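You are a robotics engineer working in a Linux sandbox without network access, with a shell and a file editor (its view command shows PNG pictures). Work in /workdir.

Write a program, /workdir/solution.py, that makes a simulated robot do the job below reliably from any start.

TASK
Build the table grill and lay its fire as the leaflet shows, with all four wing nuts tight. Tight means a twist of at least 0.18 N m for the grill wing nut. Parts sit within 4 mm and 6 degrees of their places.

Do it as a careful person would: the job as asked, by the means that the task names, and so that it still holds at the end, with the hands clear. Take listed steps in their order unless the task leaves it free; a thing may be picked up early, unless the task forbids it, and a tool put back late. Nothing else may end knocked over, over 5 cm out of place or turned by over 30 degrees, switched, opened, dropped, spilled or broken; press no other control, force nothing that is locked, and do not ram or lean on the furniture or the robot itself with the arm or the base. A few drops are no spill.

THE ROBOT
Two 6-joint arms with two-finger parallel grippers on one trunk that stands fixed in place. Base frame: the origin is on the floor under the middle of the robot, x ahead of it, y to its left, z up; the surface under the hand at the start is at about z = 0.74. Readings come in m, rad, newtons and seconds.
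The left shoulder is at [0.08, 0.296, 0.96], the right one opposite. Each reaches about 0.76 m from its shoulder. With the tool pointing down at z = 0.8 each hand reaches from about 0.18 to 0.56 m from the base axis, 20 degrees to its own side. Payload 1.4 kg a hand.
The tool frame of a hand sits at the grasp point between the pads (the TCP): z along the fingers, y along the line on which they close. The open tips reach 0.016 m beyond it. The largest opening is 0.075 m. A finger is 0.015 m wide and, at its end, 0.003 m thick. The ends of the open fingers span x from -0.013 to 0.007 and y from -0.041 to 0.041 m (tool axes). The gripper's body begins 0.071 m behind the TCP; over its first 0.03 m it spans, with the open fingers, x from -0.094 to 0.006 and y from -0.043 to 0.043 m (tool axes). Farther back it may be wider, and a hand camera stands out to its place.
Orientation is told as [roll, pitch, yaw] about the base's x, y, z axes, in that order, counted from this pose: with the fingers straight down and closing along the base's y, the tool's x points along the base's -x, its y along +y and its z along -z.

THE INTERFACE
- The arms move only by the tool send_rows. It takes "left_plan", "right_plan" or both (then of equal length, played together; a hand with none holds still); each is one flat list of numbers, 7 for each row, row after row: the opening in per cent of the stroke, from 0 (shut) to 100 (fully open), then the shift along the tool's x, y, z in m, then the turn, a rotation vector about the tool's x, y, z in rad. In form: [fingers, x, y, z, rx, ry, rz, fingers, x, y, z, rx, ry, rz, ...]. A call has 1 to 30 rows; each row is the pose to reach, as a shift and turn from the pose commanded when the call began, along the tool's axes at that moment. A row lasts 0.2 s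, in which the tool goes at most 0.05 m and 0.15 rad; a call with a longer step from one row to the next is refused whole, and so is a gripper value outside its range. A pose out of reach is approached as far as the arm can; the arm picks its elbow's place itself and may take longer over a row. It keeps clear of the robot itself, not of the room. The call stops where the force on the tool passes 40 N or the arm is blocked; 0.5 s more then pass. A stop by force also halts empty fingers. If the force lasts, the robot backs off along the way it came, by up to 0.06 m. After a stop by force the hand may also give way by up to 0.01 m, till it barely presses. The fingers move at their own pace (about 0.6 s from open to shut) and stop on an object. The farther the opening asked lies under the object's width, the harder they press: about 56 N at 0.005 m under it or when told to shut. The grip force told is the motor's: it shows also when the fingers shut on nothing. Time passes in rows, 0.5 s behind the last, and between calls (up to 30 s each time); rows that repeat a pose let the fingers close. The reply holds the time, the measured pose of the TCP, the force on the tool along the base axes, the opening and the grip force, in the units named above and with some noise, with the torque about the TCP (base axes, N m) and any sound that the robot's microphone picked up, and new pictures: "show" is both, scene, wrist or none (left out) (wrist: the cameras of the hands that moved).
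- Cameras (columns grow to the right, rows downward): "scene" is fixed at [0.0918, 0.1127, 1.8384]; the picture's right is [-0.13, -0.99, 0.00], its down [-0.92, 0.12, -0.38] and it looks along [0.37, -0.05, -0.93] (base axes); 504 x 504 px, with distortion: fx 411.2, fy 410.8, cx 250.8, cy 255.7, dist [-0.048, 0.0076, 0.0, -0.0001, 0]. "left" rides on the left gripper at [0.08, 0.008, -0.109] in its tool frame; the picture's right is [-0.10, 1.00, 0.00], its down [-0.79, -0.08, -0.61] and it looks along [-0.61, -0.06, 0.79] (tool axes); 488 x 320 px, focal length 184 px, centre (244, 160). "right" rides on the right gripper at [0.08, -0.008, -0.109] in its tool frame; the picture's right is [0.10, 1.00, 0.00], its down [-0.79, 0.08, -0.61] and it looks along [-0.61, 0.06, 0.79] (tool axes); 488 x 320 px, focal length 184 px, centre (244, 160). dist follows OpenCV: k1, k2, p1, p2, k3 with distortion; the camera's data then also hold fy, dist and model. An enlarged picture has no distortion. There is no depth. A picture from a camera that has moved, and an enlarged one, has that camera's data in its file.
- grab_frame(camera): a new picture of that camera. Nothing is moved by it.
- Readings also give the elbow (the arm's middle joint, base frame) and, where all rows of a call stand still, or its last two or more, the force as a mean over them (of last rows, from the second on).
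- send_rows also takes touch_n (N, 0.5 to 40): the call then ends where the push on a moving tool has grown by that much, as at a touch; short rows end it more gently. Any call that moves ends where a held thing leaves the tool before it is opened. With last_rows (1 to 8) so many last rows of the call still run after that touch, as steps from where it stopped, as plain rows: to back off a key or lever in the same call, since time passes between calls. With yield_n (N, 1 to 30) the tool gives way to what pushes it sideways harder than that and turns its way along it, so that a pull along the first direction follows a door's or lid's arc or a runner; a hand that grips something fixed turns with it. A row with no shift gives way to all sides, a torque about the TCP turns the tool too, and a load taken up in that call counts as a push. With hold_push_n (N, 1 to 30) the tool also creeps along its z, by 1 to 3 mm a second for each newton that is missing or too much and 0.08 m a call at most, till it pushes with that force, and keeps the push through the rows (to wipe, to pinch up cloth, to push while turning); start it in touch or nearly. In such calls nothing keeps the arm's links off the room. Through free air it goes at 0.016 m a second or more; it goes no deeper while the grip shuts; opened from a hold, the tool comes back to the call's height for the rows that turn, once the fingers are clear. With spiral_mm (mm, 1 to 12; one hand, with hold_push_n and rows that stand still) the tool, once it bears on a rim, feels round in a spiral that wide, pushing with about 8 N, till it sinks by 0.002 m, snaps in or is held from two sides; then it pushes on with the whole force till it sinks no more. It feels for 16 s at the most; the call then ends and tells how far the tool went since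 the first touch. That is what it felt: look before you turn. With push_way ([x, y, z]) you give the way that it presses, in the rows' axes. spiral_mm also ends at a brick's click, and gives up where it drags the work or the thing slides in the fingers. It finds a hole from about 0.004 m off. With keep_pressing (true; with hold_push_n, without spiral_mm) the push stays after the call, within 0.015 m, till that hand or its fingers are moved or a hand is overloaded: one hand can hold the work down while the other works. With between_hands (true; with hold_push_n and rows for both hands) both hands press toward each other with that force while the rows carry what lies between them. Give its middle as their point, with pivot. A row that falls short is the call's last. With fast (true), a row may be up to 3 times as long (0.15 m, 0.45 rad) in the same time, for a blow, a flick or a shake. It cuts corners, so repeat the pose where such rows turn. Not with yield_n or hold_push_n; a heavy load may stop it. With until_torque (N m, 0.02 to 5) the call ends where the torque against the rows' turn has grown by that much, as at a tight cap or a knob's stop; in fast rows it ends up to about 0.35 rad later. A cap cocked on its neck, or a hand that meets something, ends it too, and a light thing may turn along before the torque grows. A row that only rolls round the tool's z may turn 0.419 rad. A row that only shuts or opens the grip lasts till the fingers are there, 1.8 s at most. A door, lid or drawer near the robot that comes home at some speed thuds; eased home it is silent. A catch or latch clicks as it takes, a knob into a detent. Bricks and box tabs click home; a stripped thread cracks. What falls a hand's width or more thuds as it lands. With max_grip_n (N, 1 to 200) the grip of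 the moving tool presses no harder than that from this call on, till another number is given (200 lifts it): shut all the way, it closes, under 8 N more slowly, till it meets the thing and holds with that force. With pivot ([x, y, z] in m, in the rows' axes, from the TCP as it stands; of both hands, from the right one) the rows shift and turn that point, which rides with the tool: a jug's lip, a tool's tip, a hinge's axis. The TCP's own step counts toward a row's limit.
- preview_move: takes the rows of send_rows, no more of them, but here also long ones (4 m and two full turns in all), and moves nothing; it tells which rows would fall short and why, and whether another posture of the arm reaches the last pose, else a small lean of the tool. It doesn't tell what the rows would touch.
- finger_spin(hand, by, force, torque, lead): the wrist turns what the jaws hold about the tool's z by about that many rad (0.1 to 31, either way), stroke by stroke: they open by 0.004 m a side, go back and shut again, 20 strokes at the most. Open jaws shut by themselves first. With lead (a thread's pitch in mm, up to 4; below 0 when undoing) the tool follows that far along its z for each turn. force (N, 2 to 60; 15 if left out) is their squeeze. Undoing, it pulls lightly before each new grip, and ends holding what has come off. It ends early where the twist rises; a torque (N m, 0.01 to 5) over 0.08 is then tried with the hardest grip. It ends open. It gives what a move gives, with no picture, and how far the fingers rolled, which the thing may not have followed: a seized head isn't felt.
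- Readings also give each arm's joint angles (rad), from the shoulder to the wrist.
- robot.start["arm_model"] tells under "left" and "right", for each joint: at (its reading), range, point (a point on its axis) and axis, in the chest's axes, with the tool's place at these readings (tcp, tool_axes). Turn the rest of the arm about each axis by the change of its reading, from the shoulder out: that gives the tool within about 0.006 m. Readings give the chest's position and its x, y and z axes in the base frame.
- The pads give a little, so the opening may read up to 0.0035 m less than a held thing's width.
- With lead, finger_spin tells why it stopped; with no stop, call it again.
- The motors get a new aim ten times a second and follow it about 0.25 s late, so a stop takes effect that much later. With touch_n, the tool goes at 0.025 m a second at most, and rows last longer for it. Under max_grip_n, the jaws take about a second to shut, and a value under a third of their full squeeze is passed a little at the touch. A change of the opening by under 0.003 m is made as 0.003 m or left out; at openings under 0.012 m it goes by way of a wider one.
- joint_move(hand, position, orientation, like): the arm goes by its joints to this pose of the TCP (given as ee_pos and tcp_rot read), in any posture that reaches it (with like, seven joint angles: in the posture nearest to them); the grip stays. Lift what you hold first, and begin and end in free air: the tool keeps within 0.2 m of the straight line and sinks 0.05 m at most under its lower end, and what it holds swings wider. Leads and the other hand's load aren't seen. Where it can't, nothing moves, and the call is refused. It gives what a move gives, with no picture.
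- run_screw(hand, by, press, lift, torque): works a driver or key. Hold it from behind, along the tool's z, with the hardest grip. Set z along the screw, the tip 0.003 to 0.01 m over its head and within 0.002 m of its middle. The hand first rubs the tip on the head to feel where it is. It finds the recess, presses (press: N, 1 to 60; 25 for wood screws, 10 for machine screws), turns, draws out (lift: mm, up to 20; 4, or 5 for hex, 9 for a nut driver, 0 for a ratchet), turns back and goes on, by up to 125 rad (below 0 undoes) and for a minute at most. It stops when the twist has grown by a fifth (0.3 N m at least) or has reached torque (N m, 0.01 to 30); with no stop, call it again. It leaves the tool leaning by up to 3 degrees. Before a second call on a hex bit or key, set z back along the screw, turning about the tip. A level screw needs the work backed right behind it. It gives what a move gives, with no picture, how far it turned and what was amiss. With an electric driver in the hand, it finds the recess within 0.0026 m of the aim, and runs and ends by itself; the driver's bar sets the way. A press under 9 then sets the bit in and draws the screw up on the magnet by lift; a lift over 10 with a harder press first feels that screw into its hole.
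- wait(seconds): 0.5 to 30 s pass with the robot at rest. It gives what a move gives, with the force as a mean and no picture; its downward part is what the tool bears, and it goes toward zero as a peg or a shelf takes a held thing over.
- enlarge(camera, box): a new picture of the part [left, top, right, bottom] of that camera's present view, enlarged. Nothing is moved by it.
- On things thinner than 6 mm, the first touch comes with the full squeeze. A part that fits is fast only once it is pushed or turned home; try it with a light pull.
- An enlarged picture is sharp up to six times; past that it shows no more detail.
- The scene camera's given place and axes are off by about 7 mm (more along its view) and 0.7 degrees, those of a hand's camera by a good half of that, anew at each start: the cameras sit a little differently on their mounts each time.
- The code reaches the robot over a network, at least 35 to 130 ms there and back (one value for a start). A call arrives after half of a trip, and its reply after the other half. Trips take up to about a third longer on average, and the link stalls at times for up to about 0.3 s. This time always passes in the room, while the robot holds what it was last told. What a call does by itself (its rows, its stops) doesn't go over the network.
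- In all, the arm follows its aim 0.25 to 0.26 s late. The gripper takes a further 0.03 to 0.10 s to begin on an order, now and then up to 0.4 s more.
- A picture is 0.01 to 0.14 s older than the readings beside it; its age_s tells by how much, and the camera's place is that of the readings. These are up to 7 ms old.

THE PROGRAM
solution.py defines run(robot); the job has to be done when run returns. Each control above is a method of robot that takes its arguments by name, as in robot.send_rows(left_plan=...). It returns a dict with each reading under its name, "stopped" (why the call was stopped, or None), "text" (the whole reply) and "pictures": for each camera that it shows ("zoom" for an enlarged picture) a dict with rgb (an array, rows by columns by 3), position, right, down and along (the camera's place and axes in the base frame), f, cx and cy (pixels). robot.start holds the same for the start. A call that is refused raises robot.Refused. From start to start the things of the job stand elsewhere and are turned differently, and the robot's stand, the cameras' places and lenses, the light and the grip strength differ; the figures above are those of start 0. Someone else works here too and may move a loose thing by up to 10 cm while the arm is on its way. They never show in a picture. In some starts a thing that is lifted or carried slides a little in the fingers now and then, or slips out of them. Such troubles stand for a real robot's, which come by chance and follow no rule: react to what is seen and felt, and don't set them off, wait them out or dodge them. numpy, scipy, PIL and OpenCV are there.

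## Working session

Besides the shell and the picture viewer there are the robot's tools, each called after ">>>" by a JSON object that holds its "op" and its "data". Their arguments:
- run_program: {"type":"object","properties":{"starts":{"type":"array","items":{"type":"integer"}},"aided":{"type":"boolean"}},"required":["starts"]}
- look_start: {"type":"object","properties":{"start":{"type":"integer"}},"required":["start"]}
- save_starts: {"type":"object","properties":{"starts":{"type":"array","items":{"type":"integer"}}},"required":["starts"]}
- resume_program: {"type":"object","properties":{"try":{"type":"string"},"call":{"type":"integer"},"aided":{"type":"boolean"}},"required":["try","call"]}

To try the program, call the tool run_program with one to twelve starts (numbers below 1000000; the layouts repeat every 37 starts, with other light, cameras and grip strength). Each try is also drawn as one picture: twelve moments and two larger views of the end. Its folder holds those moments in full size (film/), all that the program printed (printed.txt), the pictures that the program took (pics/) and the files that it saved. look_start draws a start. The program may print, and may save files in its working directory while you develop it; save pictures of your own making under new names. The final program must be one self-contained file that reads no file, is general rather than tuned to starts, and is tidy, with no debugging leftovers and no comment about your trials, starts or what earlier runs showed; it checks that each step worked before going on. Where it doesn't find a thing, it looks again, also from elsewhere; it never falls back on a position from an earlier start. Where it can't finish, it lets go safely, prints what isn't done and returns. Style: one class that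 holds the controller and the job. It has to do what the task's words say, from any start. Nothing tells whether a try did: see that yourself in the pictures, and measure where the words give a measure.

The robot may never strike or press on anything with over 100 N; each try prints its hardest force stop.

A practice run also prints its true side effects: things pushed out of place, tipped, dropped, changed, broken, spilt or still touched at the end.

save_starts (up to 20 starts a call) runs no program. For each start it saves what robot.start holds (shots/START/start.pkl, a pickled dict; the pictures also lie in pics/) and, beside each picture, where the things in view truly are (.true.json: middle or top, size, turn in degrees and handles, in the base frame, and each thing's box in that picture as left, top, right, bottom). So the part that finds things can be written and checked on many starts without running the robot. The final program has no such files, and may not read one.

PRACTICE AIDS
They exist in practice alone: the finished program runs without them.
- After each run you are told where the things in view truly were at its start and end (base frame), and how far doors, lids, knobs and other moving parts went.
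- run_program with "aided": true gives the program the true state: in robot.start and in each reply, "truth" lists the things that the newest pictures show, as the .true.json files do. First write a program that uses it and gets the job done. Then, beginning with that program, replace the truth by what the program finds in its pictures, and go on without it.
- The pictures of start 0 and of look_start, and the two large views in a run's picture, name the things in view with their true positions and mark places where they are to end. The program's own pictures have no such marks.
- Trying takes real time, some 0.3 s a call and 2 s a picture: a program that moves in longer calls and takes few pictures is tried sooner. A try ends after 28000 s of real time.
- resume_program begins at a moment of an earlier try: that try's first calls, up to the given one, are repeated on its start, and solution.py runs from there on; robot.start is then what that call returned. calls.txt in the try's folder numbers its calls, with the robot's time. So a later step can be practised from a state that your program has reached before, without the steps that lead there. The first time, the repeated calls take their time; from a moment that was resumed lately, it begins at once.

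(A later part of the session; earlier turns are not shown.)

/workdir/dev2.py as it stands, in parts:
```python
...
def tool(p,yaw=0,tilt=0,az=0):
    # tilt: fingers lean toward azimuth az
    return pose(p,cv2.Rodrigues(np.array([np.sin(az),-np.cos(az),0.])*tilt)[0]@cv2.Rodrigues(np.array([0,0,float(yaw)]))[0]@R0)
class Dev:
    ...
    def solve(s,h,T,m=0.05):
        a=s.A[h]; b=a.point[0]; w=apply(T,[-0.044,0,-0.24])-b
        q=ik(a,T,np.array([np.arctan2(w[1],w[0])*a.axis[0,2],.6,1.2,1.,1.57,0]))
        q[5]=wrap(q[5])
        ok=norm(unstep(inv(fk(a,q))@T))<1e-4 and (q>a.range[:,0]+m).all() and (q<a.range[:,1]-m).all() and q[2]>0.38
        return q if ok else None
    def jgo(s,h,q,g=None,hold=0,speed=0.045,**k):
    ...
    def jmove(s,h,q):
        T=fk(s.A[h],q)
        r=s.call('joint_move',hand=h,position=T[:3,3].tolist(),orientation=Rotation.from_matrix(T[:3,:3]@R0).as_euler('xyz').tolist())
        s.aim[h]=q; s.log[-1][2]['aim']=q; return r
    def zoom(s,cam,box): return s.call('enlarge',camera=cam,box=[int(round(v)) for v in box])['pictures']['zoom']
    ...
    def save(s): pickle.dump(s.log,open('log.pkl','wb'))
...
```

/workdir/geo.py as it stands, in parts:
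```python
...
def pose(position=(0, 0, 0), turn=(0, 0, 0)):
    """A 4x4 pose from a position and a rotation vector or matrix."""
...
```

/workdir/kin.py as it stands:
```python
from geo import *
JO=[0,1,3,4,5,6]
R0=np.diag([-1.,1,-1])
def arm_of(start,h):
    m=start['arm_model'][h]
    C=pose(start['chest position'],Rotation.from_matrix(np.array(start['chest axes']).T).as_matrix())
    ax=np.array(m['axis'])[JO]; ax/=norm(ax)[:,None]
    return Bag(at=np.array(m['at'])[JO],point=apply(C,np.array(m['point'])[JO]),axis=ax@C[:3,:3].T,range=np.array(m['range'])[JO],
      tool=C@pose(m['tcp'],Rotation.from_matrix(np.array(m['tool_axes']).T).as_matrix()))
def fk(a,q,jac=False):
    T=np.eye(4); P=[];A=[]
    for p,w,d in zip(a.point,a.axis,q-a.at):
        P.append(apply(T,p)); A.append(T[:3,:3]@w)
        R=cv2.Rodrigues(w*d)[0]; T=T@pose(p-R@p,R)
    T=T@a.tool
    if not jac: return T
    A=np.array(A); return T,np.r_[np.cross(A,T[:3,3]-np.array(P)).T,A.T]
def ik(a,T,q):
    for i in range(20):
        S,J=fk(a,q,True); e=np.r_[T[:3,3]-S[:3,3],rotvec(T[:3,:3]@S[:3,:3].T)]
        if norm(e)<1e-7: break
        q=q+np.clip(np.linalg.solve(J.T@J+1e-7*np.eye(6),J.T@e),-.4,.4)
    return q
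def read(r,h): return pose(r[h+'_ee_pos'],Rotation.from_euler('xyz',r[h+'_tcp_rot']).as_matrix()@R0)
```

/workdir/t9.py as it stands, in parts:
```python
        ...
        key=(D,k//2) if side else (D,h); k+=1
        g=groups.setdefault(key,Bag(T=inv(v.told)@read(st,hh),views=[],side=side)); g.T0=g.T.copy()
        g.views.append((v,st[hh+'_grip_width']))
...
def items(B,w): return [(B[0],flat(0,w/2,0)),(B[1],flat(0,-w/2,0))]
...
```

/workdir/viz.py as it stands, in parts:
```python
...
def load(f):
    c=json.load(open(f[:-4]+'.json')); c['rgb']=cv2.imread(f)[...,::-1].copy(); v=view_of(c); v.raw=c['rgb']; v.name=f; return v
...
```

View /workdir/v/a.png

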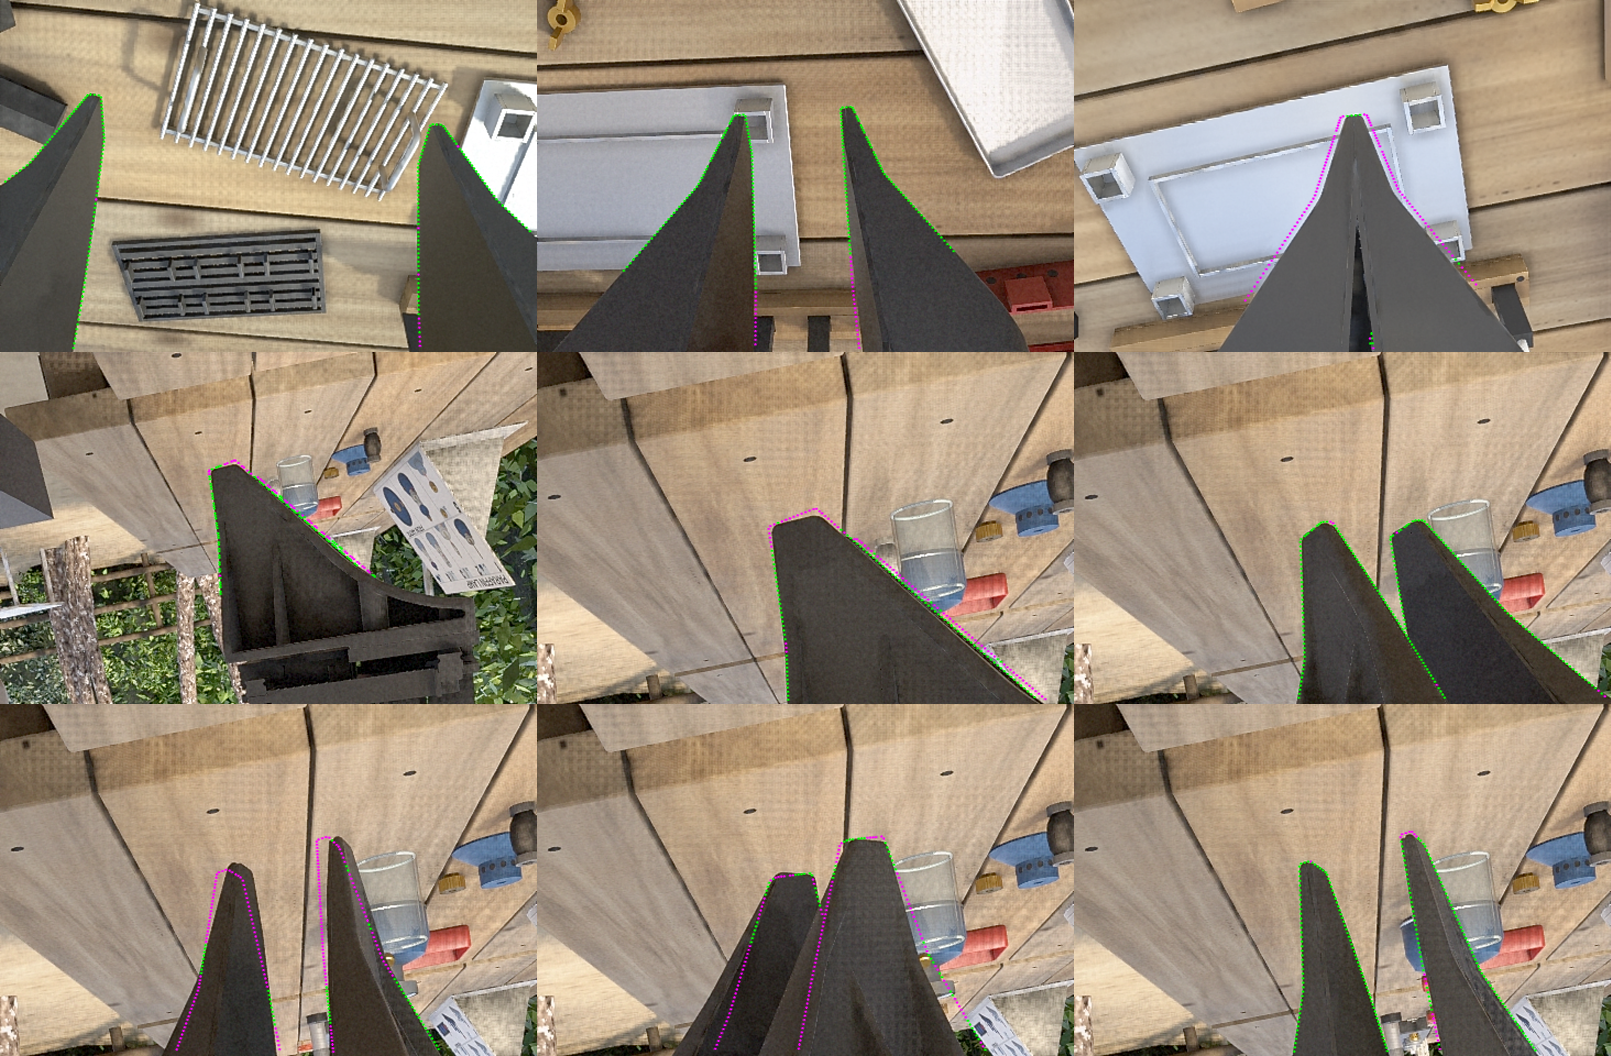

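```bash
cd /workdir; sed -i "s/^        g=groups.setdefault/        if st[hh+'_grip_width']<.005 or (side and key[1] in(2,3)): continue\n        g=groups.setdefault/; s/^F0=.*/F0=dict(f0=6.8,b0=-3.8,u0=2.6,z1=-10.5,f1=7.2,b1=-24.5,u1=7.4,f2=8,b2=-51,u2=20.5,i2=1.5,ub1=7.4,ub2=20,c=0.7)/; s/^sheet.*/sheet([draw(*d,sc=1.1) for d in [G[0].draw[0],G[1].draw[2],G[3].draw[3],G[8].draw[0],G[8].draw[1],G[9].draw[1],G[10].draw[1],G[11].draw[1],G[5].draw[1]]],3,'v\/a.png')/; s/; g.T0=g.T.copy()/; g.T0=g.T.copy()/" t9.py;  timeout 500 python3 t9.py | tail -15
```

```text
0.699 0.732 0.719 0.722 0.72 0.714 0.699 0.699 0.679 0.679 0.656 0.656 {'f0': 7.013, 'b0': -4.584, 'u0': 3.042, 'z1': -10.802, 'f1': 7.011, 'b1': -25.731, 'u1': 7.563, 'f2': 7.93, 'b2': -56.663, 'u2': 21.038, 'i2': 4.059, 'ub1': 7.999, 'ub2': 21.519, 'c': 0.103}
('runs/006_start0/', 'right') [ 1.5 -1.2 -5.6  1.5  3.9  0.6]
('runs/006_start0/', 'left') [-2.8 -2.4  3.9 -4.1  0.5 11. ]
('runs/006_start2/', 'right') [ 0.4 -2.5 -3.   4.3  3.8  3.9]
('runs/006_start2/', 'left') [  3.6   3.5 -10.    2.7   0.2   0.6]
('runs/006_start4/', 'right') [ 1.1 -3.9 -8.5  2.5 -1.5  2.2]
('runs/006_start4/', 'left') [-3.9  0.2  6.4  5.6 -4.4 -6.6]
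('runs/006_start5/', 'right') [ 3.9 -0.4 -4.   4.8  2.8  1.6]
('runs/006_start5/', 'left') [ 1.3  3.9 -6.6 -1.2  0.1 -1.7]
('runs/008_start0/', 0) [ -8.8  -0.7 -10.3 105.9 -62.3 -29.9]
('runs/008_start0/', 1) [  3.2 -10.6  -9.  112.4 -26.6  33.6]
('runs/008_start0/', 4) [ -9.3   0.8  -9.  -51.1 -88.2   6.4]
('runs/008_start0/', 5) [ -14.     5.2   -8.1 -109.   -49.    11.8]
('runs/008_start0/', 'left') [-3.  -2.7  4.2 -4.2  0.5  8.6]
('runs/008_start0/', 'right') [ 1.2 -1.  -5.4  0.4  3.1  1.9]
```

View /workdir/v/a.png

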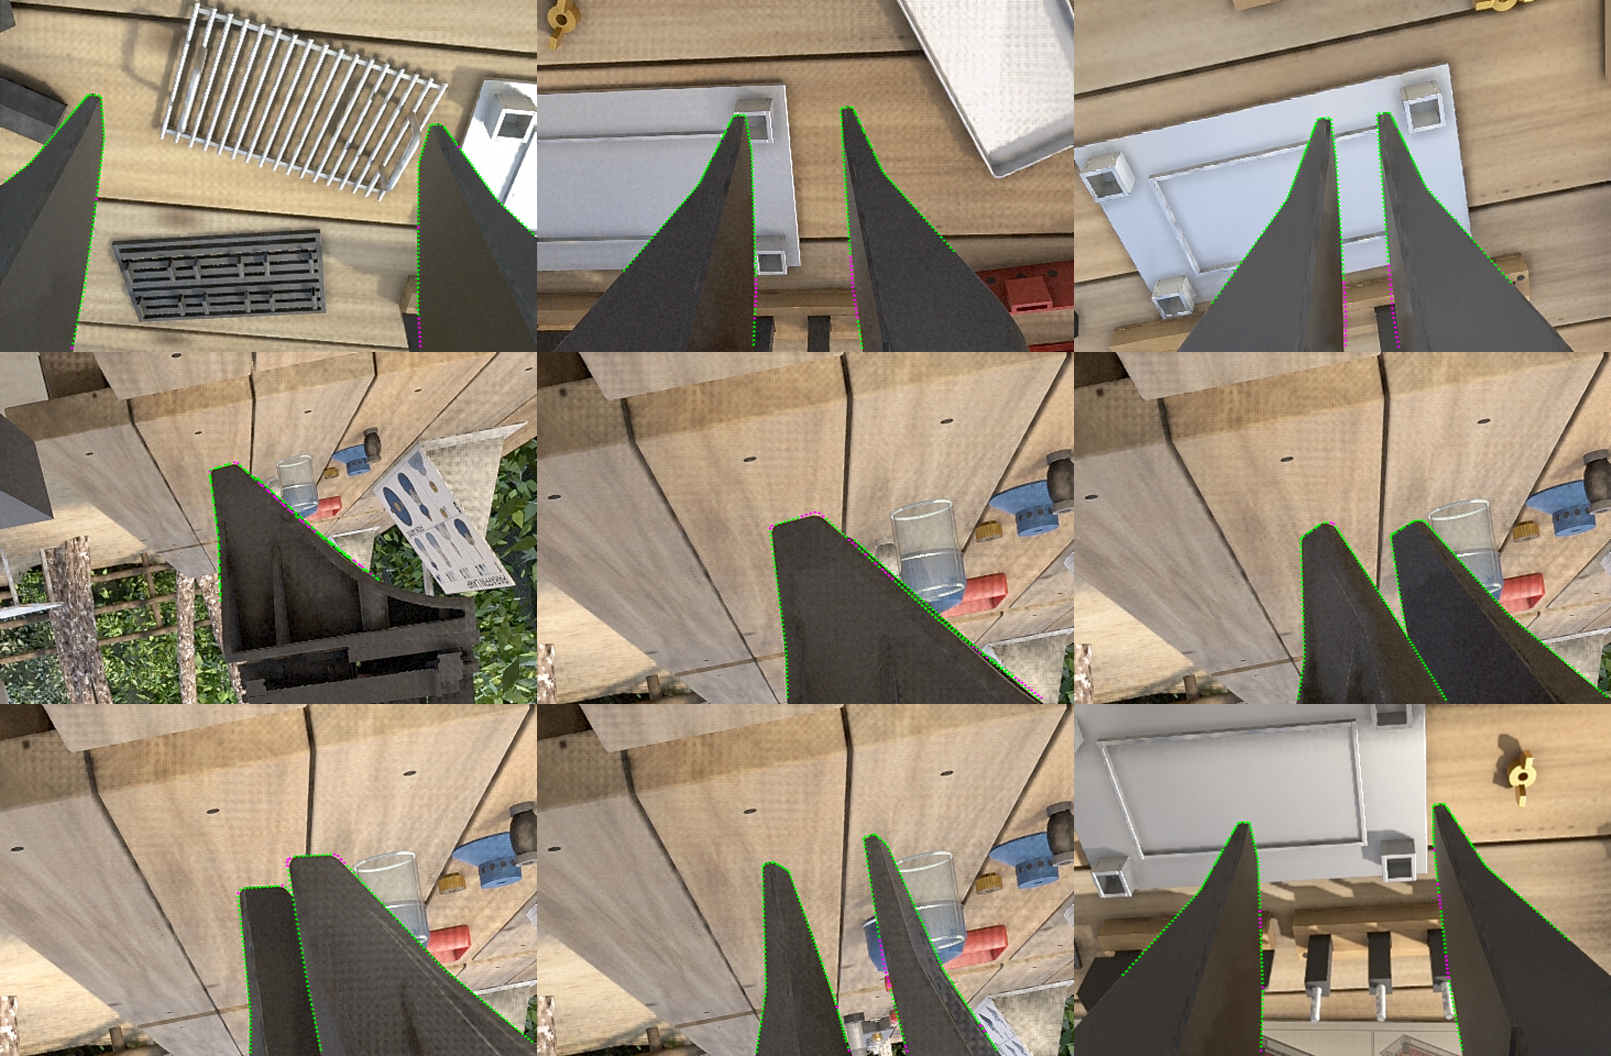

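```bash
cd /workdir
timeout 550 python3 t2.py; timeout 200 python3 t6.py
```

```text
0 [0.82 0.83 0.81 0.8  0.84 0.75 0.78 0.79 0.78 0.8  0.78 0.77 0.8  0.75 0.84 0.82 0.75 0.87 0.8  0.78 0.71 0.79 0.75 0.75 0.75 0.82 0.77 0.72 0.81 0.81 0.74 0.78 0.8
 0.83 0.77 0.77 0.75 0.8  0.83 0.82 0.84 0.88 0.84 0.83 0.86 0.83 0.8  0.82 0.84 0.89 0.79 0.77 0.85 0.85 0.81 0.8  0.81 0.81 0.83 0.84 0.85 0.84 0.88 0.89 0.83 0.86
 0.81 0.81 0.88 0.82 0.82 0.82 0.77 0.78 0.87 0.87 0.89 0.85 0.8  0.8 ]
2 [0.72 0.81 0.82 0.83 0.76 0.81 0.84 0.82 0.74 0.77 0.81 0.78 0.73 0.84 0.83 0.81 0.85 0.81 0.8  0.81 0.81 0.8  0.81 0.84 0.83 0.83 0.78 0.76 0.72 0.8  0.78 0.76 0.78
 0.76 0.79 0.79 0.83 0.8  0.73 0.74 0.83 0.84 0.86 0.84 0.85 0.86 0.78 0.79 0.81 0.83 0.82 0.83 0.86 0.84 0.83 0.85 0.82 0.86 0.88 0.87 0.77 0.86 0.78 0.79 0.88 0.83
 0.85 0.86 0.83 0.8  0.88 0.85 0.87 0.8  0.87 0.88 0.89 0.82 0.88 0.87]
4 [0.76 0.74 0.79 0.72 0.76 0.72 0.73 0.71 0.76 0.73 0.75 0.72 0.72 0.78 0.72 0.71 0.78 0.76 0.66 0.68 0.73 0.75 0.78 0.76 0.71 0.71 0.76 0.71 0.78 0.78 0.74 0.75 0.76
 0.76 0.76 0.73 0.7  0.71 0.75 0.75 0.84 0.84 0.78 0.79 0.8  0.81 0.75 0.75 0.77 0.8  0.81 0.8  0.73 0.78 0.75 0.74 0.77 0.77 0.83 0.81 0.76 0.79 0.78 0.78 0.8  0.79
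 0.8  0.8  0.75 0.79 0.81 0.79 0.8  0.82 0.76 0.75 0.77 0.85 0.72 0.71]
5 [0.82 0.82 0.82 0.8  0.83 0.81 0.82 0.82 0.82 0.81 0.82 0.83 0.83 0.74 0.75 0.75 0.81 0.81 0.74 0.74 0.77 0.81 0.76 0.75 0.84 0.81 0.83 0.83 0.82 0.75 0.8  0.8  0.76
 0.82 0.79 0.82 0.8  0.83 0.82 0.83 0.85 0.83 0.81 0.8  0.81 0.85 0.84 0.84 0.86 0.86 0.84 0.84 0.85 0.76 0.85 0.84 0.85 0.81 0.83 0.79 0.74 0.78 0.87 0.84 0.82 0.87
 0.83 0.83 0.83 0.78 0.85 0.84 0.84 0.83 0.84 0.79 0.79 0.83 0.81 0.75]
off mount base [1.58 1.43 1.56 5.04 7.4  4.12]
off mount base grav [1.52 1.38 1.47 4.52 6.97 4.15]
off mount base dir [1.45 1.2  1.52 4.72 7.24 3.07]
0 r [1.9 1.  1.4 3.7 5.8 4.7] [5, -30, 7, -14, 15, 14, -2, 1, 0, -3, -4, 20, 2, 0, -2, -18, 3, 1, 0, 1, 2, 0, -8, -28, -2, 0, 0, 0, -1, -1]
0 l [1.8 1.8 1.2 5.4 6.4 4.3] [-11, 11, 52, 45, -47, 11, 2, 2, 2, 5, 7, -25, 13, 3, 1, 2, -31, 1, 0, 1, -9, 26, 32, -44, -1, -1, 0, -1, 0, -1]
2 r [1.1 1.  1.2 2.9 4.4 1.9] [-3, -2, 22, 45, -2, -17, -1, 1, 0, -2, -3, -34, 8, 2, -3, -16, -7, 0, 0, 1, -7, 16, 5, -32, -3, -1, -1, -1, -1, -2]
2 l [0.8 1.5 1.5 5.  6.1 2.8] [12, 10, 9, 46, 30, -27, -4, -2, 10, -3, 2, 52, 9, -1, 1, -1, 3, -1, 0, 0, -3, 13, 7, -34, -3, -1, 0, -2, -2, -1]
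4 r [ 2.3  1.6  3.2  7.  16.4  3.9] [10, -21, -26, -13, 33, -1, -1, 3, 2, -7, -1, -10, -4, 2, -1, -22, 16, 1, 0, 1, 3, -4, -24, 8, -3, -1, 0, 1, -3, 0]
4 l [1.5 0.8 1.1 3.4 5.7 3.7] [-8, 4, 8, -35, -46, -4, 3, 0, -4, -9, 13, 7, -4, 5, 1, -5, -28, 1, 0, 2, 1, 11, 31, -4, -2, -2, 0, -1, -1, -1]
5 r [0.8 0.8 1.2 4.2 5.9 1.6] [-4, 1, 14, 9, -15, -5, -5, 0, 3, -5, -5, -10, 1, -2, -1, -8, -1, 0, 0, 0, -4, 17, 8, 5, -3, -2, -1, -2, -2, -1]
5 l [0.8 0.8 0.9 3.1 4.7 1.5] [-5, -7, 11, 7, -9, 6, -2, -3, 7, 4, 1, -1, 1, 1, 0, 10, -2, 1, 0, 0, -3, 18, 13, -8, -2, 0, 0, -1, -1, -1]
off mount base grav dir [1.38 1.15 1.46 4.32 6.91 3.04]
off mount base grav sgn dir [1.39 1.18 1.45 4.35 6.85 3.07]
off mount base grav dir lin [1.34 1.14 1.46 4.25 6.8  3.3 ]
off mount base grav dir harm [1.34 1.12 1.48 4.32 6.71 3.34]
off mount base grav dir harm harm2 [1.35 1.12 1.48 4.4  6.61 3.46]
off mount base grav dir links [1.38 1.1  1.46 4.14 6.75 2.91]
```

```bash
cd /workdir; cat > solution.py <<'E'
import sys; sys.path.insert(0,'/workdir')
from dev2 import *
def run(robot):
    d=Dev(robot,560); h='left'; out=[]
    try:
        pl=robot.start['truth'][0]; P=np.array(pl['centre'])
        d.jmove('right',d.solve('right',tool((0.22,-0.52,0.98),-0.8)))
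        T=tool((P[0]-.02,P[1]+.1,.87),-0.3,0.1,-.4); q=d.solve(h,T); d.jgo(h,q+.04); d.jgo(h,q)
        for j,st in enumerate([.0015,.004,.003,.003,.003,.0025]):
            for k,s in enumerate([0]+[1]*11+[-1]*11):
                q=q+np.eye(6)[j]*s*st; r=d.jgo(h,q)
                z=d.zoom(h,[203,60,285,114]); out.append((j,q,read(r,h),np.array(r[h+'_joint angles'])[JO],cv2.cvtColor(z['rgb'],cv2.COLOR_RGB2GRAY)))
        pickle.dump(out,open('steps.pkl','wb'))
        T=tool((P[0]-.0,P[1]+.0,.80),-0.3,0.1,-.4); d.jgo(h,d.solve(h,T),g=0)
        for k in range(14):
            T=pose((0,0,-.005))@T; r=d.jgo(h,d.solve(h,T),hold=2); print(T[:3,3],np.array(r['left_ee_pos']),r['left_contact_force'],r['stopped'])
            if r['stopped'] or r['left_contact_force'][2]>22: break
        print(r['text']); print({k:v for k,v in r.items() if k not in('text','pictures')})
        r=robot.send_rows(left_plan=[0,0,0,-.04,0,0,0,0,0,0,-.08,0,0,0]); print(r['left_ee_pos'])
        r=robot.send_rows(left_plan=[0,0,0,.04,0,0,0,0,0,0,.08,0,0,0],touch_n=4); print(r['text'])
        for k in range(2): r=robot.send_rows(left_plan=[0,0,0,-.02,0,0,0]); print(r['left_ee_pos'],r['left_contact_force'])
    finally: d.save()
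E
```

```text
(no output)
```

>>> {"op": "run_program", "data": {"starts": [2,5], "aided": true}}

```text
start 2: the program ran to its end; ended at 140 s after 298 calls; force stops 0; side effects: none; picture: runs/009_start2/film.png
truly, at the start (base frame, m): grill foot plate middle [0.476, 0.143, 0.752], turned -89.0 degrees; ash pan middle [0.392, 0.428, 0.748], turned 93.0 degrees; grill leg middle [0.585, 0.281, 0.789], turned -90.0 degrees; grill leg middle [0.585, 0.237, 0.789], turned -90.0 degrees; grill leg middle [0.585, 0.193, 0.789], turned -90.0 degrees; grill leg middle [0.585, 0.149, 0.789], turned -90.0 degrees; fire bowl middle [0.587, 0.44, 0.762], turned 9.0 degrees; grill handle middle [0.326, 0.22, 0.747], turned 2.0 degrees; grill handle middle [0.303, -0.04, 0.747], turned -1.0 degrees; charcoal grate middle [0.618, -0.157, 0.747], turned 180.0 degrees; charcoal log middle [0.34, -0.338, 0.754], turned -3.0 degrees; charcoal log middle [0.533, -0.373, 0.754], turned 56.0 degrees; charcoal log middle [0.542, -0.066, 0.754], turned 4.0 degrees; wood-wool firelighter middle [0.263, -0.113, 0.755], turned -107.0 degrees; wood-wool firelighter middle [0.429, -0.296, 0.755], turned -71.0 degrees; cooking rack middle [0.415, -0.163, 0.759], turned 119.0 degrees
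truly, at the end (base frame, m): grill foot plate middle [0.476, 0.143, 0.752], turned -89.0 degrees; ash pan middle [0.392, 0.428, 0.748], turned 93.0 degrees; fire bowl middle [0.587, 0.44, 0.762], turned 9.0 degrees; grill handle middle [0.326, 0.22, 0.747], turned 2.0 degrees; grill handle middle [0.303, -0.04, 0.747], turned -1.0 degrees; charcoal grate middle [0.618, -0.157, 0.747], turned 180.0 degrees; charcoal log middle [0.34, -0.338, 0.754], turned -3.0 degrees; charcoal log middle [0.533, -0.373, 0.754], turned 56.0 degrees; charcoal log middle [0.542, -0.066, 0.754], turned 4.0 degrees; wood-wool firelighter middle [0.263, -0.113, 0.755], turned -107.0 degrees; wood-wool firelighter middle [0.429, -0.296, 0.755], turned -71.0 degrees; cooking rack middle [0.415, -0.163, 0.759], turned 119.0 degrees; wind shield middle [0.584, 0.045, 0.783], turned -90.0 degrees; grill wing nut middle [0.365, 0.294, 0.749], turned 87.0 degrees; grill wing nut middle [0.487, 0.617, 0.749], turned -26.0 degrees; grill wing nut middle [0.378, 0.577, 0.749], turned -72.0 degrees
.834]}, {'name': 'fire bowl', 'centre': [0.587, 0.44, 0.762], 'size': [0.23, 0.136, 0.045], 'yaw': 9.0, 'tilt': 0, 'foot_top_z': [0.74, 0.785]}, {'name': 'grill handle', 'centre': [0.326, 0.22, 0.747], 'size': [0.022, 0.14, 0.014], 'yaw': 2.0, 'tilt': 0, 'foot_top_z': [0.74, 0.754]}, {'name': 'grill handle', 'centre': [0.303, -0.04, 0.747], 'size': [0.022, 0.14, 0.014], 'yaw': -1.0, 'tilt': 0, 'foot_top_z': [0.74, 0.754]}, {'name': 'charcoal grate', 'centre': [0.618, -0.157, 0.747], 'size': [0.16, 0.091, 0.015], 'yaw': 180.0, 'tilt': 0, 'foot_top_z': [0.74, 0.755]}, {'name': 'charcoal log', 'centre': [0.34, -0.338, 0.754], 'size': [0.032, 0.05, 0.028], 'yaw': -3.0, 'tilt': 0, 'foot_top_z': [0.74, 0.768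]}, {'name': 'charcoal log', 'centre': [0.533, -0.373, 0.754], 'size': [0.032, 0.05, 0.028], 'yaw': 56.0, 'tilt': 0, 'foot_top_z': [0.74, 0.768]}, {'name': 'charcoal log', 'centre': [0.542, -0.066, 0.754], 'size': [0.032, 0.05, 0.028], 'yaw': 4.0, 'tilt': 0, 'foot_top_z': [0.74, 0.768]}, {'name': 'wood-wool firelighter', 'centre': [0.263, -0.113, 0.755], 'size': [0.018, 0.018, 0.03], 'yaw': -107.0, 'tilt': 0, 'foot_top_z': [0.74, 0.77]}, {'name': 'wood-wool firelighter', 'centre': [0.429, -0.296, 0.755], 'size': [0.018, 0.018, 0.03], 'yaw': -71.0, 'tilt': 0, 'foot_top_z': [0.74, 0.77]}, {'name': 'cooking rack', 'centre': [0.415, -0.163, 0.759], 'size': [0.16, 0.099, 0.037], 'yaw': 119.0, 'tilt': 0, 'foot_top_z': [0.74, 0.777]}]}
[0.4683, 0.1467, 0.8]
time: 138.3
left_ee_pos: [0.4728, 0.1455, 0.7891]
left_tcp_rot: [-0.017, -0.108, -0.304]
left_contact_force: [0.4, 0.3, -1.0]
left_ft_torque: [-0.01, -0.02, 0.0]
left_grip_width: 0.0
left_grip_force: 43.3
left_joint angles: [0.349, 0.885, 0.0, 1.309, 0.838, 1.557, 0.045]
left_elbow: [0.271, 0.223, 1.1268]
right_ee_pos: [0.2215, -0.5251, 0.9777]
right_tcp_rot: [-0.008, -0.005, -0.789]
right_contact_force: [-0.1, -0.4, -0.2]
right_ft_torque: [-0.03, 0.01, 0.0]
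right_grip_width: 0.0751
right_grip_force: 0.0
right_joint angles: [-0.922, 0.178, 0.0, 1.641, 1.318, 1.58, -0.134]
right_elbow: [0.1002, -0.3531, 1.2199]
left joints allow a turn about the tool's z of: [2.094, -2.094]
chest position: [-0.0, 0.0, 0.9601]
chest axes: [[1.0, 0.0, 0.0], [0.0, 1.0, 0.0], [0.0, 0.0, 1.0]]
stopped in row 1 (left hand): the force on the tool changed by as much as was asked; the commanded pose now lies on the row's line, as far along as the tool got
[0.4671, 0.1475, 0.7992] [0.8, 0.1, -4.2]
[0.4669, 0.1476, 0.8207] [-1.6, 0.3, -2.7]

start 5: the program ran to its end; ended at 137 s after 298 calls; force stops 0; side effects: none; picture: runs/009_start5/film.png
truly, at the start (base frame, m): grill foot plate middle [0.331, 0.032, 0.752], turned 91.0 degrees; ash pan middle [0.26, 0.323, 0.748], turned -91.0 degrees; grill leg middle [0.485, 0.181, 0.789], turned -90.0 degrees; grill leg middle [0.485, 0.137, 0.789], turned -90.0 degrees; grill leg middle [0.485, 0.093, 0.789], turned -90.0 degrees; grill leg middle [0.485, 0.049, 0.789], turned -90.0 degrees; fire bowl middle [0.491, 0.354, 0.762], turned 107.0 degrees; grill handle middle [0.184, 0.093, 0.747], turned 9.0 degrees; grill handle middle [0.194, -0.103, 0.747], turned -18.0 degrees; charcoal grate middle [0.604, -0.309, 0.747], turned -162.0 degrees; charcoal log middle [0.228, -0.289, 0.754], turned -149.0 degrees; charcoal log middle [0.514, -0.181, 0.754], turned -23.0 degrees; charcoal log middle [0.277, -0.427, 0.754], turned -144.0 degrees; wood-wool firelighter middle [0.342, -0.458, 0.755], turned -150.0 degrees; wood-wool firelighter middle [0.448, -0.152, 0.755], turned 179.0 degrees; cooking rack middle [0.363, -0.248, 0.759], turned -82.0 degrees
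truly, at the end (base frame, m): grill foot plate middle [0.331, 0.032, 0.752], turned 91.0 degrees; ash pan middle [0.26, 0.323, 0.748], turned -91.0 degrees; grill leg middle [0.485, 0.181, 0.789], turned -90.0 degrees; grill leg middle [0.485, 0.137, 0.789], turned -90.0 degrees; grill leg middle [0.485, 0.093, 0.789], turned -90.0 degrees; grill leg middle [0.485, 0.049, 0.789], turned -90.0 degrees; fire bowl middle [0.491, 0.354, 0.762], turned 107.0 degrees; grill handle middle [0.184, 0.093, 0.747], turned 9.0 degrees; grill handle middle [0.194, -0.103, 0.747], turned -18.0 degrees; charcoal grate middle [0.604, -0.309, 0.747], turned -162.0 degrees; charcoal log middle [0.228, -0.289, 0.754], turned -149.0 degrees; charcoal log middle [0.514, -0.181, 0.754], turned -23.0 degrees; charcoal log middle [0.277, -0.427, 0.754], turned -144.0 degrees; wood-wool firelighter middle [0.342, -0.458, 0.755], turned -150.0 degrees; wood-wool firelighter middle [0.448, -0.152, 0.755], turned 179.0 degrees; cooking rack middle [0.363, -0.248, 0.759], turned -82.0 degrees
e': 'fire bowl', 'centre': [0.491, 0.354, 0.762], 'size': [0.23, 0.136, 0.045], 'yaw': 107.0, 'tilt': 0, 'foot_top_z': [0.74, 0.785]}, {'name': 'grill handle', 'centre': [0.184, 0.093, 0.747], 'size': [0.022, 0.14, 0.014], 'yaw': 9.0, 'tilt': 0, 'foot_top_z': [0.74, 0.754]}, {'name': 'grill handle', 'centre': [0.194, -0.103, 0.747], 'size': [0.022, 0.14, 0.014], 'yaw': -18.0, 'tilt': 0, 'foot_top_z': [0.74, 0.754]}, {'name': 'charcoal grate', 'centre': [0.604, -0.309, 0.747], 'size': [0.16, 0.091, 0.015], 'yaw': -162.0, 'tilt': 0, 'foot_top_z': [0.74, 0.755]}, {'name': 'charcoal log', 'centre': [0.228, -0.289, 0.754], 'size': [0.032, 0.05, 0.028], 'yaw': -149.0, 'tilt': 0, 'foot_top_z': [0.74, 0.768]}, {'name':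 'charcoal log', 'centre': [0.514, -0.181, 0.754], 'size': [0.032, 0.05, 0.028], 'yaw': -23.0, 'tilt': 0, 'foot_top_z': [0.74, 0.768]}, {'name': 'charcoal log', 'centre': [0.277, -0.427, 0.754], 'size': [0.032, 0.05, 0.028], 'yaw': -144.0, 'tilt': 0, 'foot_top_z': [0.74, 0.768]}, {'name': 'wood-wool firelighter', 'centre': [0.342, -0.458, 0.755], 'size': [0.018, 0.018, 0.03], 'yaw': -150.0, 'tilt': 0, 'foot_top_z': [0.74, 0.77]}, {'name': 'wood-wool firelighter', 'centre': [0.448, -0.152, 0.755], 'size': [0.018, 0.018, 0.03], 'yaw': 179.0, 'tilt': 0, 'foot_top_z': [0.74, 0.77]}, {'name': 'cooking rack', 'centre': [0.363, -0.248, 0.759], 'size': [0.16, 0.099, 0.037], 'yaw': -82.0, 'tilt': 0, 'foot_top_z': [0.74, 0.777]}]}
[0.322, 0.0351, 0.8054]
time: 135.1
left_ee_pos: [0.3249, 0.0329, 0.7936]
left_tcp_rot: [-0.019, -0.1, -0.302]
left_contact_force: [0.8, -0.5, -1.3]
left_ft_torque: [0.01, -0.01, 0.03]
left_grip_width: 0.0
left_grip_force: 39.8
left_joint angles: [0.75, 0.644, 0.0, 1.728, 0.672, 1.597, 0.447]
left_elbow: [0.1901, 0.1781, 1.1709]
right_ee_pos: [0.2253, -0.5242, 0.977]
right_tcp_rot: [-0.002, -0.01, -0.805]
right_contact_force: [-0.3, 0.4, 0.5]
right_ft_torque: [-0.02, -0.02, -0.05]
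right_grip_width: 0.0751
right_grip_force: 0.0
right_joint angles: [-0.918, 0.182, 0.0, 1.637, 1.312, 1.571, -0.113]
right_elbow: [0.1011, -0.354, 1.2199]
left joints allow a turn about the tool's z of: [2.618, -1.571]
chest position: [0.0, 0.0001, 0.96]
chest axes: [[1.0, 0.0, 0.0], [0.0, 1.0, 0.0], [0.0, 0.0, 1.0]]
stopped in row 1 (left hand): the force on the tool changed by as much as was asked; the commanded pose now lies on the row's line, as far along as the tool got
[0.322, 0.037, 0.8091] [0.1, 0.0, -4.8]
[0.3206, 0.0369, 0.8295] [-2.6, 3.7, -2.3]
```

```bash
cd /workdir; head -14 runs/009_start2/printed.txt | cut -c1-150; grep -o "'left_ee_pos.*'left_elbow" runs/009_start2/printed.txt | head -1; python3 -c "import matplotlib" ; cat > t10.py <<'E'
from viz import *; from kin import *
im=np.full((760,1800,3),255,np.uint8)
for row,s in enumerate((2,5)):
    D=f'runs/009_start{s}/'; out=pickle.load(open(D+'steps.pkl','rb')); st=pickle.load(open(D+'log.pkl','rb'))[0][2]; a=arm_of(st,'left')
    for j in range(6):
        O=[o for o in out if o[0]==j]; c=np.array([o[1][j] for o in O])*1e3; Q=np.array([ik(a,o[2],o[3]) for o in O])*1e3; m=Q[:,j]
        g=[cv2.GaussianBlur(o[4].astype(np.float32),(0,0),1.2) for o in O]; p=cv2.goodFeaturesToTrack(g[0],40,.05,15)
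        d=np.array([np.median(cv2.calcOpticalFlowPyrLK(O[0][4],o[4],p,None,winSize=(31,31),maxLevel=4)[0][:,0]-p[:,0],0) for o in O])
        u=np.linalg.svd(d)[2][0]; t=d@u; t*=np.sign(t@(m-m[0]))
        print(s,j,'off',(c-m).round(1).tolist()); print('    dm',(m-m[0]).round(1).tolist()); print('    px',t.round(1).tolist(),'others',np.ptp(Q,axis=0).round(1))
E
python3 t10.py
```

```text
[0.476 0.143 0.795] [0.4737 0.1452 0.7989] [-4.8, 2.6, 1.3] None
[0.476 0.143 0.79 ] [0.4746 0.1447 0.7936] [-4.8, 1.9, 1.4] None
[0.476 0.143 0.785] [0.4779 0.1434 0.7922] [1.0, 0.9, 1.9] None
[0.476 0.143 0.78 ] [0.4778 0.1433 0.7863] [-0.5, 0.4, 1.6] None
[0.476 0.143 0.775] [0.4788 0.1429 0.7822] [0.8, 0.0, 1.6] None
[0.476 0.143 0.77 ] [0.479  0.1431 0.7775] [-0.3, 0.7, 2.1] None
[0.476 0.143 0.765] [0.4793 0.1429 0.7724] [0.0, 0.8, 1.1] None
[0.476 0.143 0.76 ] [0.4787 0.1432 0.7677] [-0.3, 1.1, 2.0] None
[0.476 0.143 0.755] [0.4784 0.1431 0.7626] [0.1, 0.1, 2.9] None
[0.476 0.143 0.75 ] [0.4784 0.1431 0.7622] [-2.0, 0.7, 3.2] None
[0.476 0.143 0.745] [0.4785 0.1432 0.7616] [-2.5, 1.8, 6.1] None
[0.476 0.143 0.74 ] [0.4785 0.143  0.7613] [-0.7, 1.2, 7.1] None
[0.476 0.143 0.735] [0.4785 0.1432 0.7606] [-3.8, 1.7, 8.6] None
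[0.476 0.143 0.73 ] [0.4785 0.1432 0.7602] [-4.2, 2.0, 10.6] None
'left_ee_pos': [0.4785, 0.1432, 0.7602], 'left_tcp_rot': [-0.018, -0.112, -0.304], 'left_contact_force': [-4.2, 2.0, 10.6], 'left_mean force': [-4.43, 2.29, 11.64], 'left_ft_torque': [-0.01, 0.15, -0.04], 'left_grip_width': 0.0, 'left_grip_force': 43.5, 'left_joint angles': [0.349, 0.956, 0.0, 1.297, 0.775, 1.559, 0.045], 'left_elbow
2 0 off [-6.8, -5.3, -4.4, -3.2, -1.7, -1.4, -1.4, 0.1, 1.1, 3.8, 1.3, 4.1, 3.4, 1.8, 0.3, 0.9, 0.6, -1.6, -2.0, -3.0, -3.9, -4.5, -5.1]
    dm [0.0, 0.0, 0.7, 0.9, 0.9, 2.1, 3.7, 3.7, 4.1, 3.0, 7.0, 5.6, 4.9, 4.9, 4.9, 2.8, 1.6, 2.3, 1.2, 0.7, 0.1, -0.7, -1.7]
    px [0.0, 0.10000000149011612, 5.400000095367432, 5.5, 5.699999809265137, 9.899999618530273, 23.899999618530273, 21.600000381469727, 21.200000762939453, 24.700000762939453, 24.100000381469727, 23.700000762939453, 24.700000762939453, 24.799999237060547, 23.799999237060547, 24.0, 24.899999618530273, 22.299999237060547, 24.899999618530273, 24.600000381469727, 24.700000762939453, 25.5, 24.799999237060547] others [ 8.6  3.1  6.1 16.   4.8  7. ]
2 1 off [-13.7, -10.6, -7.0, -3.6, 0.7, 3.9, 6.7, 9.8, 7.2, 10.5, 15.2, 17.6, 14.3, 10.5, 6.8, 2.8, -0.6, -5.4, -9.4, -12.8, -15.6, -18.3, -20.6]
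    dm [0.0, 0.8, 1.2, 1.9, 1.5, 2.3, 3.5, 4.4, 11.1, 11.7, 11.0, 12.7, 11.9, 11.8, 11.4, 11.5, 10.9, 11.7, 11.7, 11.1, 9.9, 8.5, 6.9]
    px [-0.0, -0.10000000149011612, -1.2000000476837158, -1.399999976158142, -1.100000023841858, -2.9000000953674316, -2.5999999046325684, -2.799999952316284, 9.699999809265137, 9.399999618530273, 18.700000762939453, 24.100000381469727, 23.399999618530273, 24.0, 5.0, 3.700000047683716, 5.699999809265137, 5.099999904632568, 6.099999904632568, 5.099999904632568, 1.5, 1.2000000476837158, 0.10000000149011612] others [ 3.8 12.7 12.3 10.7  3.2  2.3]
2 2 off [2.5, 5.5, 1.5, 3.8, 5.3, 0.5, -0.2, 2.3, -1.2, -1.3, -1.9, -0.7, -2.1, -6.9, -5.0, -8.1, -4.0, -5.7, -7.9, -5.6, -7.5, -8.7, -3.4]
    dm [0.0, 0.0, 7.0, 7.7, 9.2, 17.1, 20.8, 21.2, 27.7, 30.8, 34.4, 36.2, 34.6, 36.4, 31.5, 31.6, 24.5, 23.2, 22.4, 17.1, 16.1, 14.3, 5.9]
    px [0.0, -0.0, -0.4000000059604645, -1.2999999523162842, -2.5999999046325684, -6.900000095367432, -9.699999809265137, -5.800000190734863, 124.5999984741211, 92.0999984741211, 15.600000381469727, 88.19999694824219, 79.69999694824219, 75.80000305175781, 120.5999984741211, 81.80000305175781, -3.5, -5.300000190734863, -8.300000190734863, -5.300000190734863, -4.699999809265137, -3.4000000953674316, 0.699999988079071] others [ 3.3 12.6 36.4  6.9  2.2  2.4]
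2 3 off [0.9, 3.9, 2.8, 7.9, 8.7, 14.1, 4.3, 6.5, 9.5, 3.0, 7.7, 10.4, 7.4, 4.7, -1.3, 4.4, 2.1, -2.8, -4.0, -6.5, -9.6, -11.9, -14.9]
    dm [0.0, 0.0, 4.1, 2.0, 4.2, 1.8, 14.6, 15.4, 15.4, 24.9, 23.2, 23.5, 23.5, 23.2, 26.2, 17.5, 16.8, 18.7, 16.9, 16.4, 16.5, 15.8, 15.8]
    px [-0.0, -0.10000000149011612, 2.5, 1.7000000476837158, 3.299999952316284, 3.4000000953674316, 22.100000381469727, 22.200000762939453, 19.5, 36.900001525878906, 38.70000076293945, 36.79999923706055, 40.79999923706055, 41.70000076293945, 37.900001525878906, 37.79999923706055, 37.0, 33.79999923706055, 34.900001525878906, 35.900001525878906, 18.0, 16.899999618530273, 16.899999618530273] others [ 1.5  3.   7.5 26.2  2.   1.8]
2 4 off [-6.7, -6.5, -1.4, 1.7, 1.1, 5.8, 5.8, 8.9, 11.7, 12.6, 15.6, 4.7, 3.6, 0.7, -2.3, -5.4, -4.8, -6.4, -3.0, -6.0, -9.0, -9.0, -12.1]
    dm [0.0, 2.8, 0.7, 0.6, 4.2, 2.5, 5.5, 5.4, 5.6, 7.7, 7.7, 21.6, 19.7, 19.6, 19.6, 19.7, 16.1, 14.7, 8.2, 8.3, 8.3, 5.3, 5.4]
    px [0.0, 14.100000381469727, 13.5, 13.100000381469727, 17.299999237060547, 17.700000762939453, 18.799999237060547, 17.799999237060547, 17.0, 20.200000762939453, 21.100000381469727, 31.899999618530273, 33.599998474121094, 32.20000076293945, 33.70000076293945, 33.79999923706055, 29.700000762939453, 29.100000381469727, 25.100000381469727, 26.200000762939453, 26.299999237060547, 22.600000381469727, 25.200000762939453] others [ 5.8  2.9  5.1 14.3 21.6  5.6]
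2 5 off [1.6, 4.6, 3.9, 6.1, 8.6, 10.0, 11.7, 4.4, 8.5, 9.5, 11.3, 7.5, 7.0, 4.5, 2.0, -0.5, -3.0, -0.8, -3.0, -5.5, -5.6, -9.6, -12.1]
    dm [0.0, -0.4, 2.8, 3.0, 3.0, 4.1, 4.9, 14.8, 13.1, 14.6, 15.4, 21.6, 19.7, 19.6, 19.6, 19.6, 19.6, 14.9, 14.7, 14.7, 12.3, 13.7, 13.7]
    px [-0.0, -0.0, 0.4000000059604645, 1.899999976158142, 1.899999976158142, 1.600000023841858, 2.0999999046325684, 7.699999809265137, 6.400000095367432, 6.5, 7.5, 11.5, 11.0, 11.100000381469727, 11.300000190734863, 11.5, 11.300000190734863, 13.399999618530273, 11.800000190734863, 11.600000381469727, 11.699999809265137, 10.5, 10.800000190734863] others [ 1.6  2.5  2.3  4.1  4.1 22.1]
5 0 off [-6.7, -5.0, -3.6, -4.4, -3.0, -0.7, 0.6, 1.5, 2.9, 3.2, 3.2, 4.7, 3.2, 1.7, 1.6, 0.1, 0.4, 0.0, -1.0, -1.0, -3.2, -3.7, -3.5]
    dm [0.0, -0.2, -0.1, 2.2, 2.4, 1.5, 1.8, 2.4, 2.4, 3.7, 5.1, 5.1, 5.1, 5.1, 3.7, 3.7, 1.9, 0.8, 0.4, -1.2, -0.5, -1.5, -3.1]
    px [0.0, 16.100000381469727, 57.400001525878906, 26.799999237060547, 26.899999618530273, 28.200000762939453, 105.4000015258789, 35.5, 111.9000015258789, 117.0, 61.70000076293945, 139.8000030517578, 113.30000305175781, 36.900001525878906, 68.9000015258789, 150.60000610351562, 150.8000030517578, 135.89999389648438, 40.0, 147.10000610351562, 147.0, 68.5, 152.3000030517578] others [ 8.3  9.9  4.   9.2  7.3 11. ]
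5 1 off [-8.1, -4.7, -0.4, 3.6, 7.1, 10.8, 12.1, 11.9, 14.0, 13.6, 17.7, 15.5, 11.6, 7.2, 3.7, -0.2, -4.4, -6.4, -12.2, -11.6, -12.4, -15.2, -11.4]
    dm [0.0, 0.6, 0.3, 0.3, 0.9, 1.2, 3.8, 8.0, 10.0, 14.3, 14.2, 20.5, 20.3, 20.7, 20.3, 20.1, 20.4, 18.4, 20.1, 15.6, 12.4, 11.1, 3.3]
    px [-0.0, -0.4000000059604645, -0.30000001192092896, -0.4000000059604645, -2.9000000953674316, -2.9000000953674316, -4.5, 4.400000095367432, 7.599999904632568, 16.600000381469727, 16.700000762939453, 24.5, 24.600000381469727, 23.899999618530273, 24.100000381469727, 24.0, 23.700000762939453, 17.899999618530273, 18.0, 14.199999809265137, 8.5, 7.599999904632568, -7.800000190734863] others [ 4.4 20.7  3.5  6.4  4.3  3.2]
5 2 off [-7.4, -5.1, -0.8, 2.2, -0.5, 0.9, 3.3, -0.4, 1.5, 4.8, 2.7, 3.2, -0.9, -2.5, -5.1, -9.2, -10.7, -9.4, -10.6, -9.1, -12.1, -8.7, -9.1]
    dm [0.0, 0.7, -0.6, -0.6, 5.2, 6.7, 7.4, 14.0, 15.1, 14.8, 20.0, 22.4, 23.5, 22.1, 21.7, 22.8, 21.4, 17.0, 15.2, 10.7, 10.7, 4.3, 1.7]
    px [-0.0, -1.100000023841858, -0.800000011920929, -1.600000023841858, 8.300000190734863, 13.399999618530273, 13.399999618530273, 32.900001525878906, 39.29999923706055, 40.400001525878906, 48.5, 58.70000076293945, 58.79999923706055, 57.0, 56.79999923706055, 54.79999923706055, 50.599998474121094, 40.79999923706055, 35.400001525878906, 18.899999618530273, 17.299999237060547, 6.199999809265137, -5.0] others [ 4.1  6.5 24.1  3.3  2.3  2.5]
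5 3 off [0.3, 2.9, 5.9, 8.5, 6.3, 6.9, 6.7, 12.6, 15.3, 3.2, 6.2, 9.2, 6.2, 3.1, 2.8, -0.5, -2.5, -3.4, -6.1, -9.1, -12.1, -8.8, -11.8]
    dm [0.0, 0.4, 0.4, 0.9, 6.0, 8.5, 11.6, 8.7, 9.1, 24.1, 24.2, 24.2, 24.2, 24.2, 21.6, 21.9, 20.8, 18.8, 18.5, 18.5, 18.5, 12.1, 12.2]
    px [0.0, 0.0, -0.4000000059604645, -0.30000001192092896, 7.599999904632568, 5.900000095367432, 13.5, 13.5, 11.199999809265137, 35.099998474121094, 32.599998474121094, 33.099998474121094, 31.700000762939453, 31.399999618530273, 32.20000076293945, 32.29999923706055, 31.200000762939453, 26.899999618530273, 26.299999237060547, 26.100000381469727, 26.5, 15.899999618530273, 15.899999618530273] others [ 4.5  3.   4.3 24.2  2.6  2.2]
5 4 off [-6.0, -2.9, 0.1, 0.6, 4.4, 6.4, 9.4, 3.1, 8.1, 12.1, 5.9, 9.8, 6.8, 3.8, 3.3, -0.2, -3.3, -6.3, -3.9, -6.9, -9.9, -9.0, -9.5]
    dm [0.0, -0.1, -0.1, 2.5, 1.6, 2.6, 2.6, 11.9, 9.9, 8.9, 18.2, 17.3, 17.3, 17.3, 14.7, 15.3, 15.4, 15.3, 9.9, 9.9, 10.0, 6.0, 3.5]
    px [0.0, -0.0, 0.0, 4.099999904632568, 6.199999809265137, 6.800000190734863, 6.199999809265137, 17.399999618530273, 17.899999618530273, 17.399999618530273, 28.100000381469727, 28.200000762939453, 27.100000381469727, 30.299999237060547, 34.0, 25.899999618530273, 27.700000762939453, 26.399999618530273, 21.5, 20.299999237060547, 21.5, 17.100000381469727, 15.0] others [ 4.8  1.9  2.6  4.2 18.2  2.4]
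5 5 off [-1.7, 0.8, 2.0, 5.4, 6.4, 9.1, 11.6, 4.2, 7.6, 10.1, 12.6, 6.0, 2.5, 2.4, -0.1, -2.6, -4.4, -6.9, -9.4, -13.3, -7.1, -9.6, -12.1]
    dm [0.0, 0.0, 1.3, 0.4, 1.9, 1.7, 1.7, 11.6, 10.6, 10.6, 10.6, 19.8, 20.7, 18.4, 18.4, 18.4, 17.7, 17.7, 17.7, 19.1, 10.4, 10.4, 10.4]
    px [-0.0, 0.0, 0.4000000059604645, 2.200000047683716, 3.799999952316284, 3.9000000953674316, 4.300000190734863, 7.5, 7.900000095367432, 6.5, 7.5, 12.300000190734863, 11.699999809265137, 13.600000381469727, 13.600000381469727, 13.600000381469727, 13.199999809265137, 14.199999809265137, 13.199999809265137, 13.699999809265137, 10.0, 11.0, 10.399999618530273] others [ 3.3  1.8  2.5  3.4  3.3 20.7]Traceback (most recent call last):
  File "<string>", line 1, in <module>
    import matplotlib
ModuleNotFoundError: No module named 'matplotlib'
```

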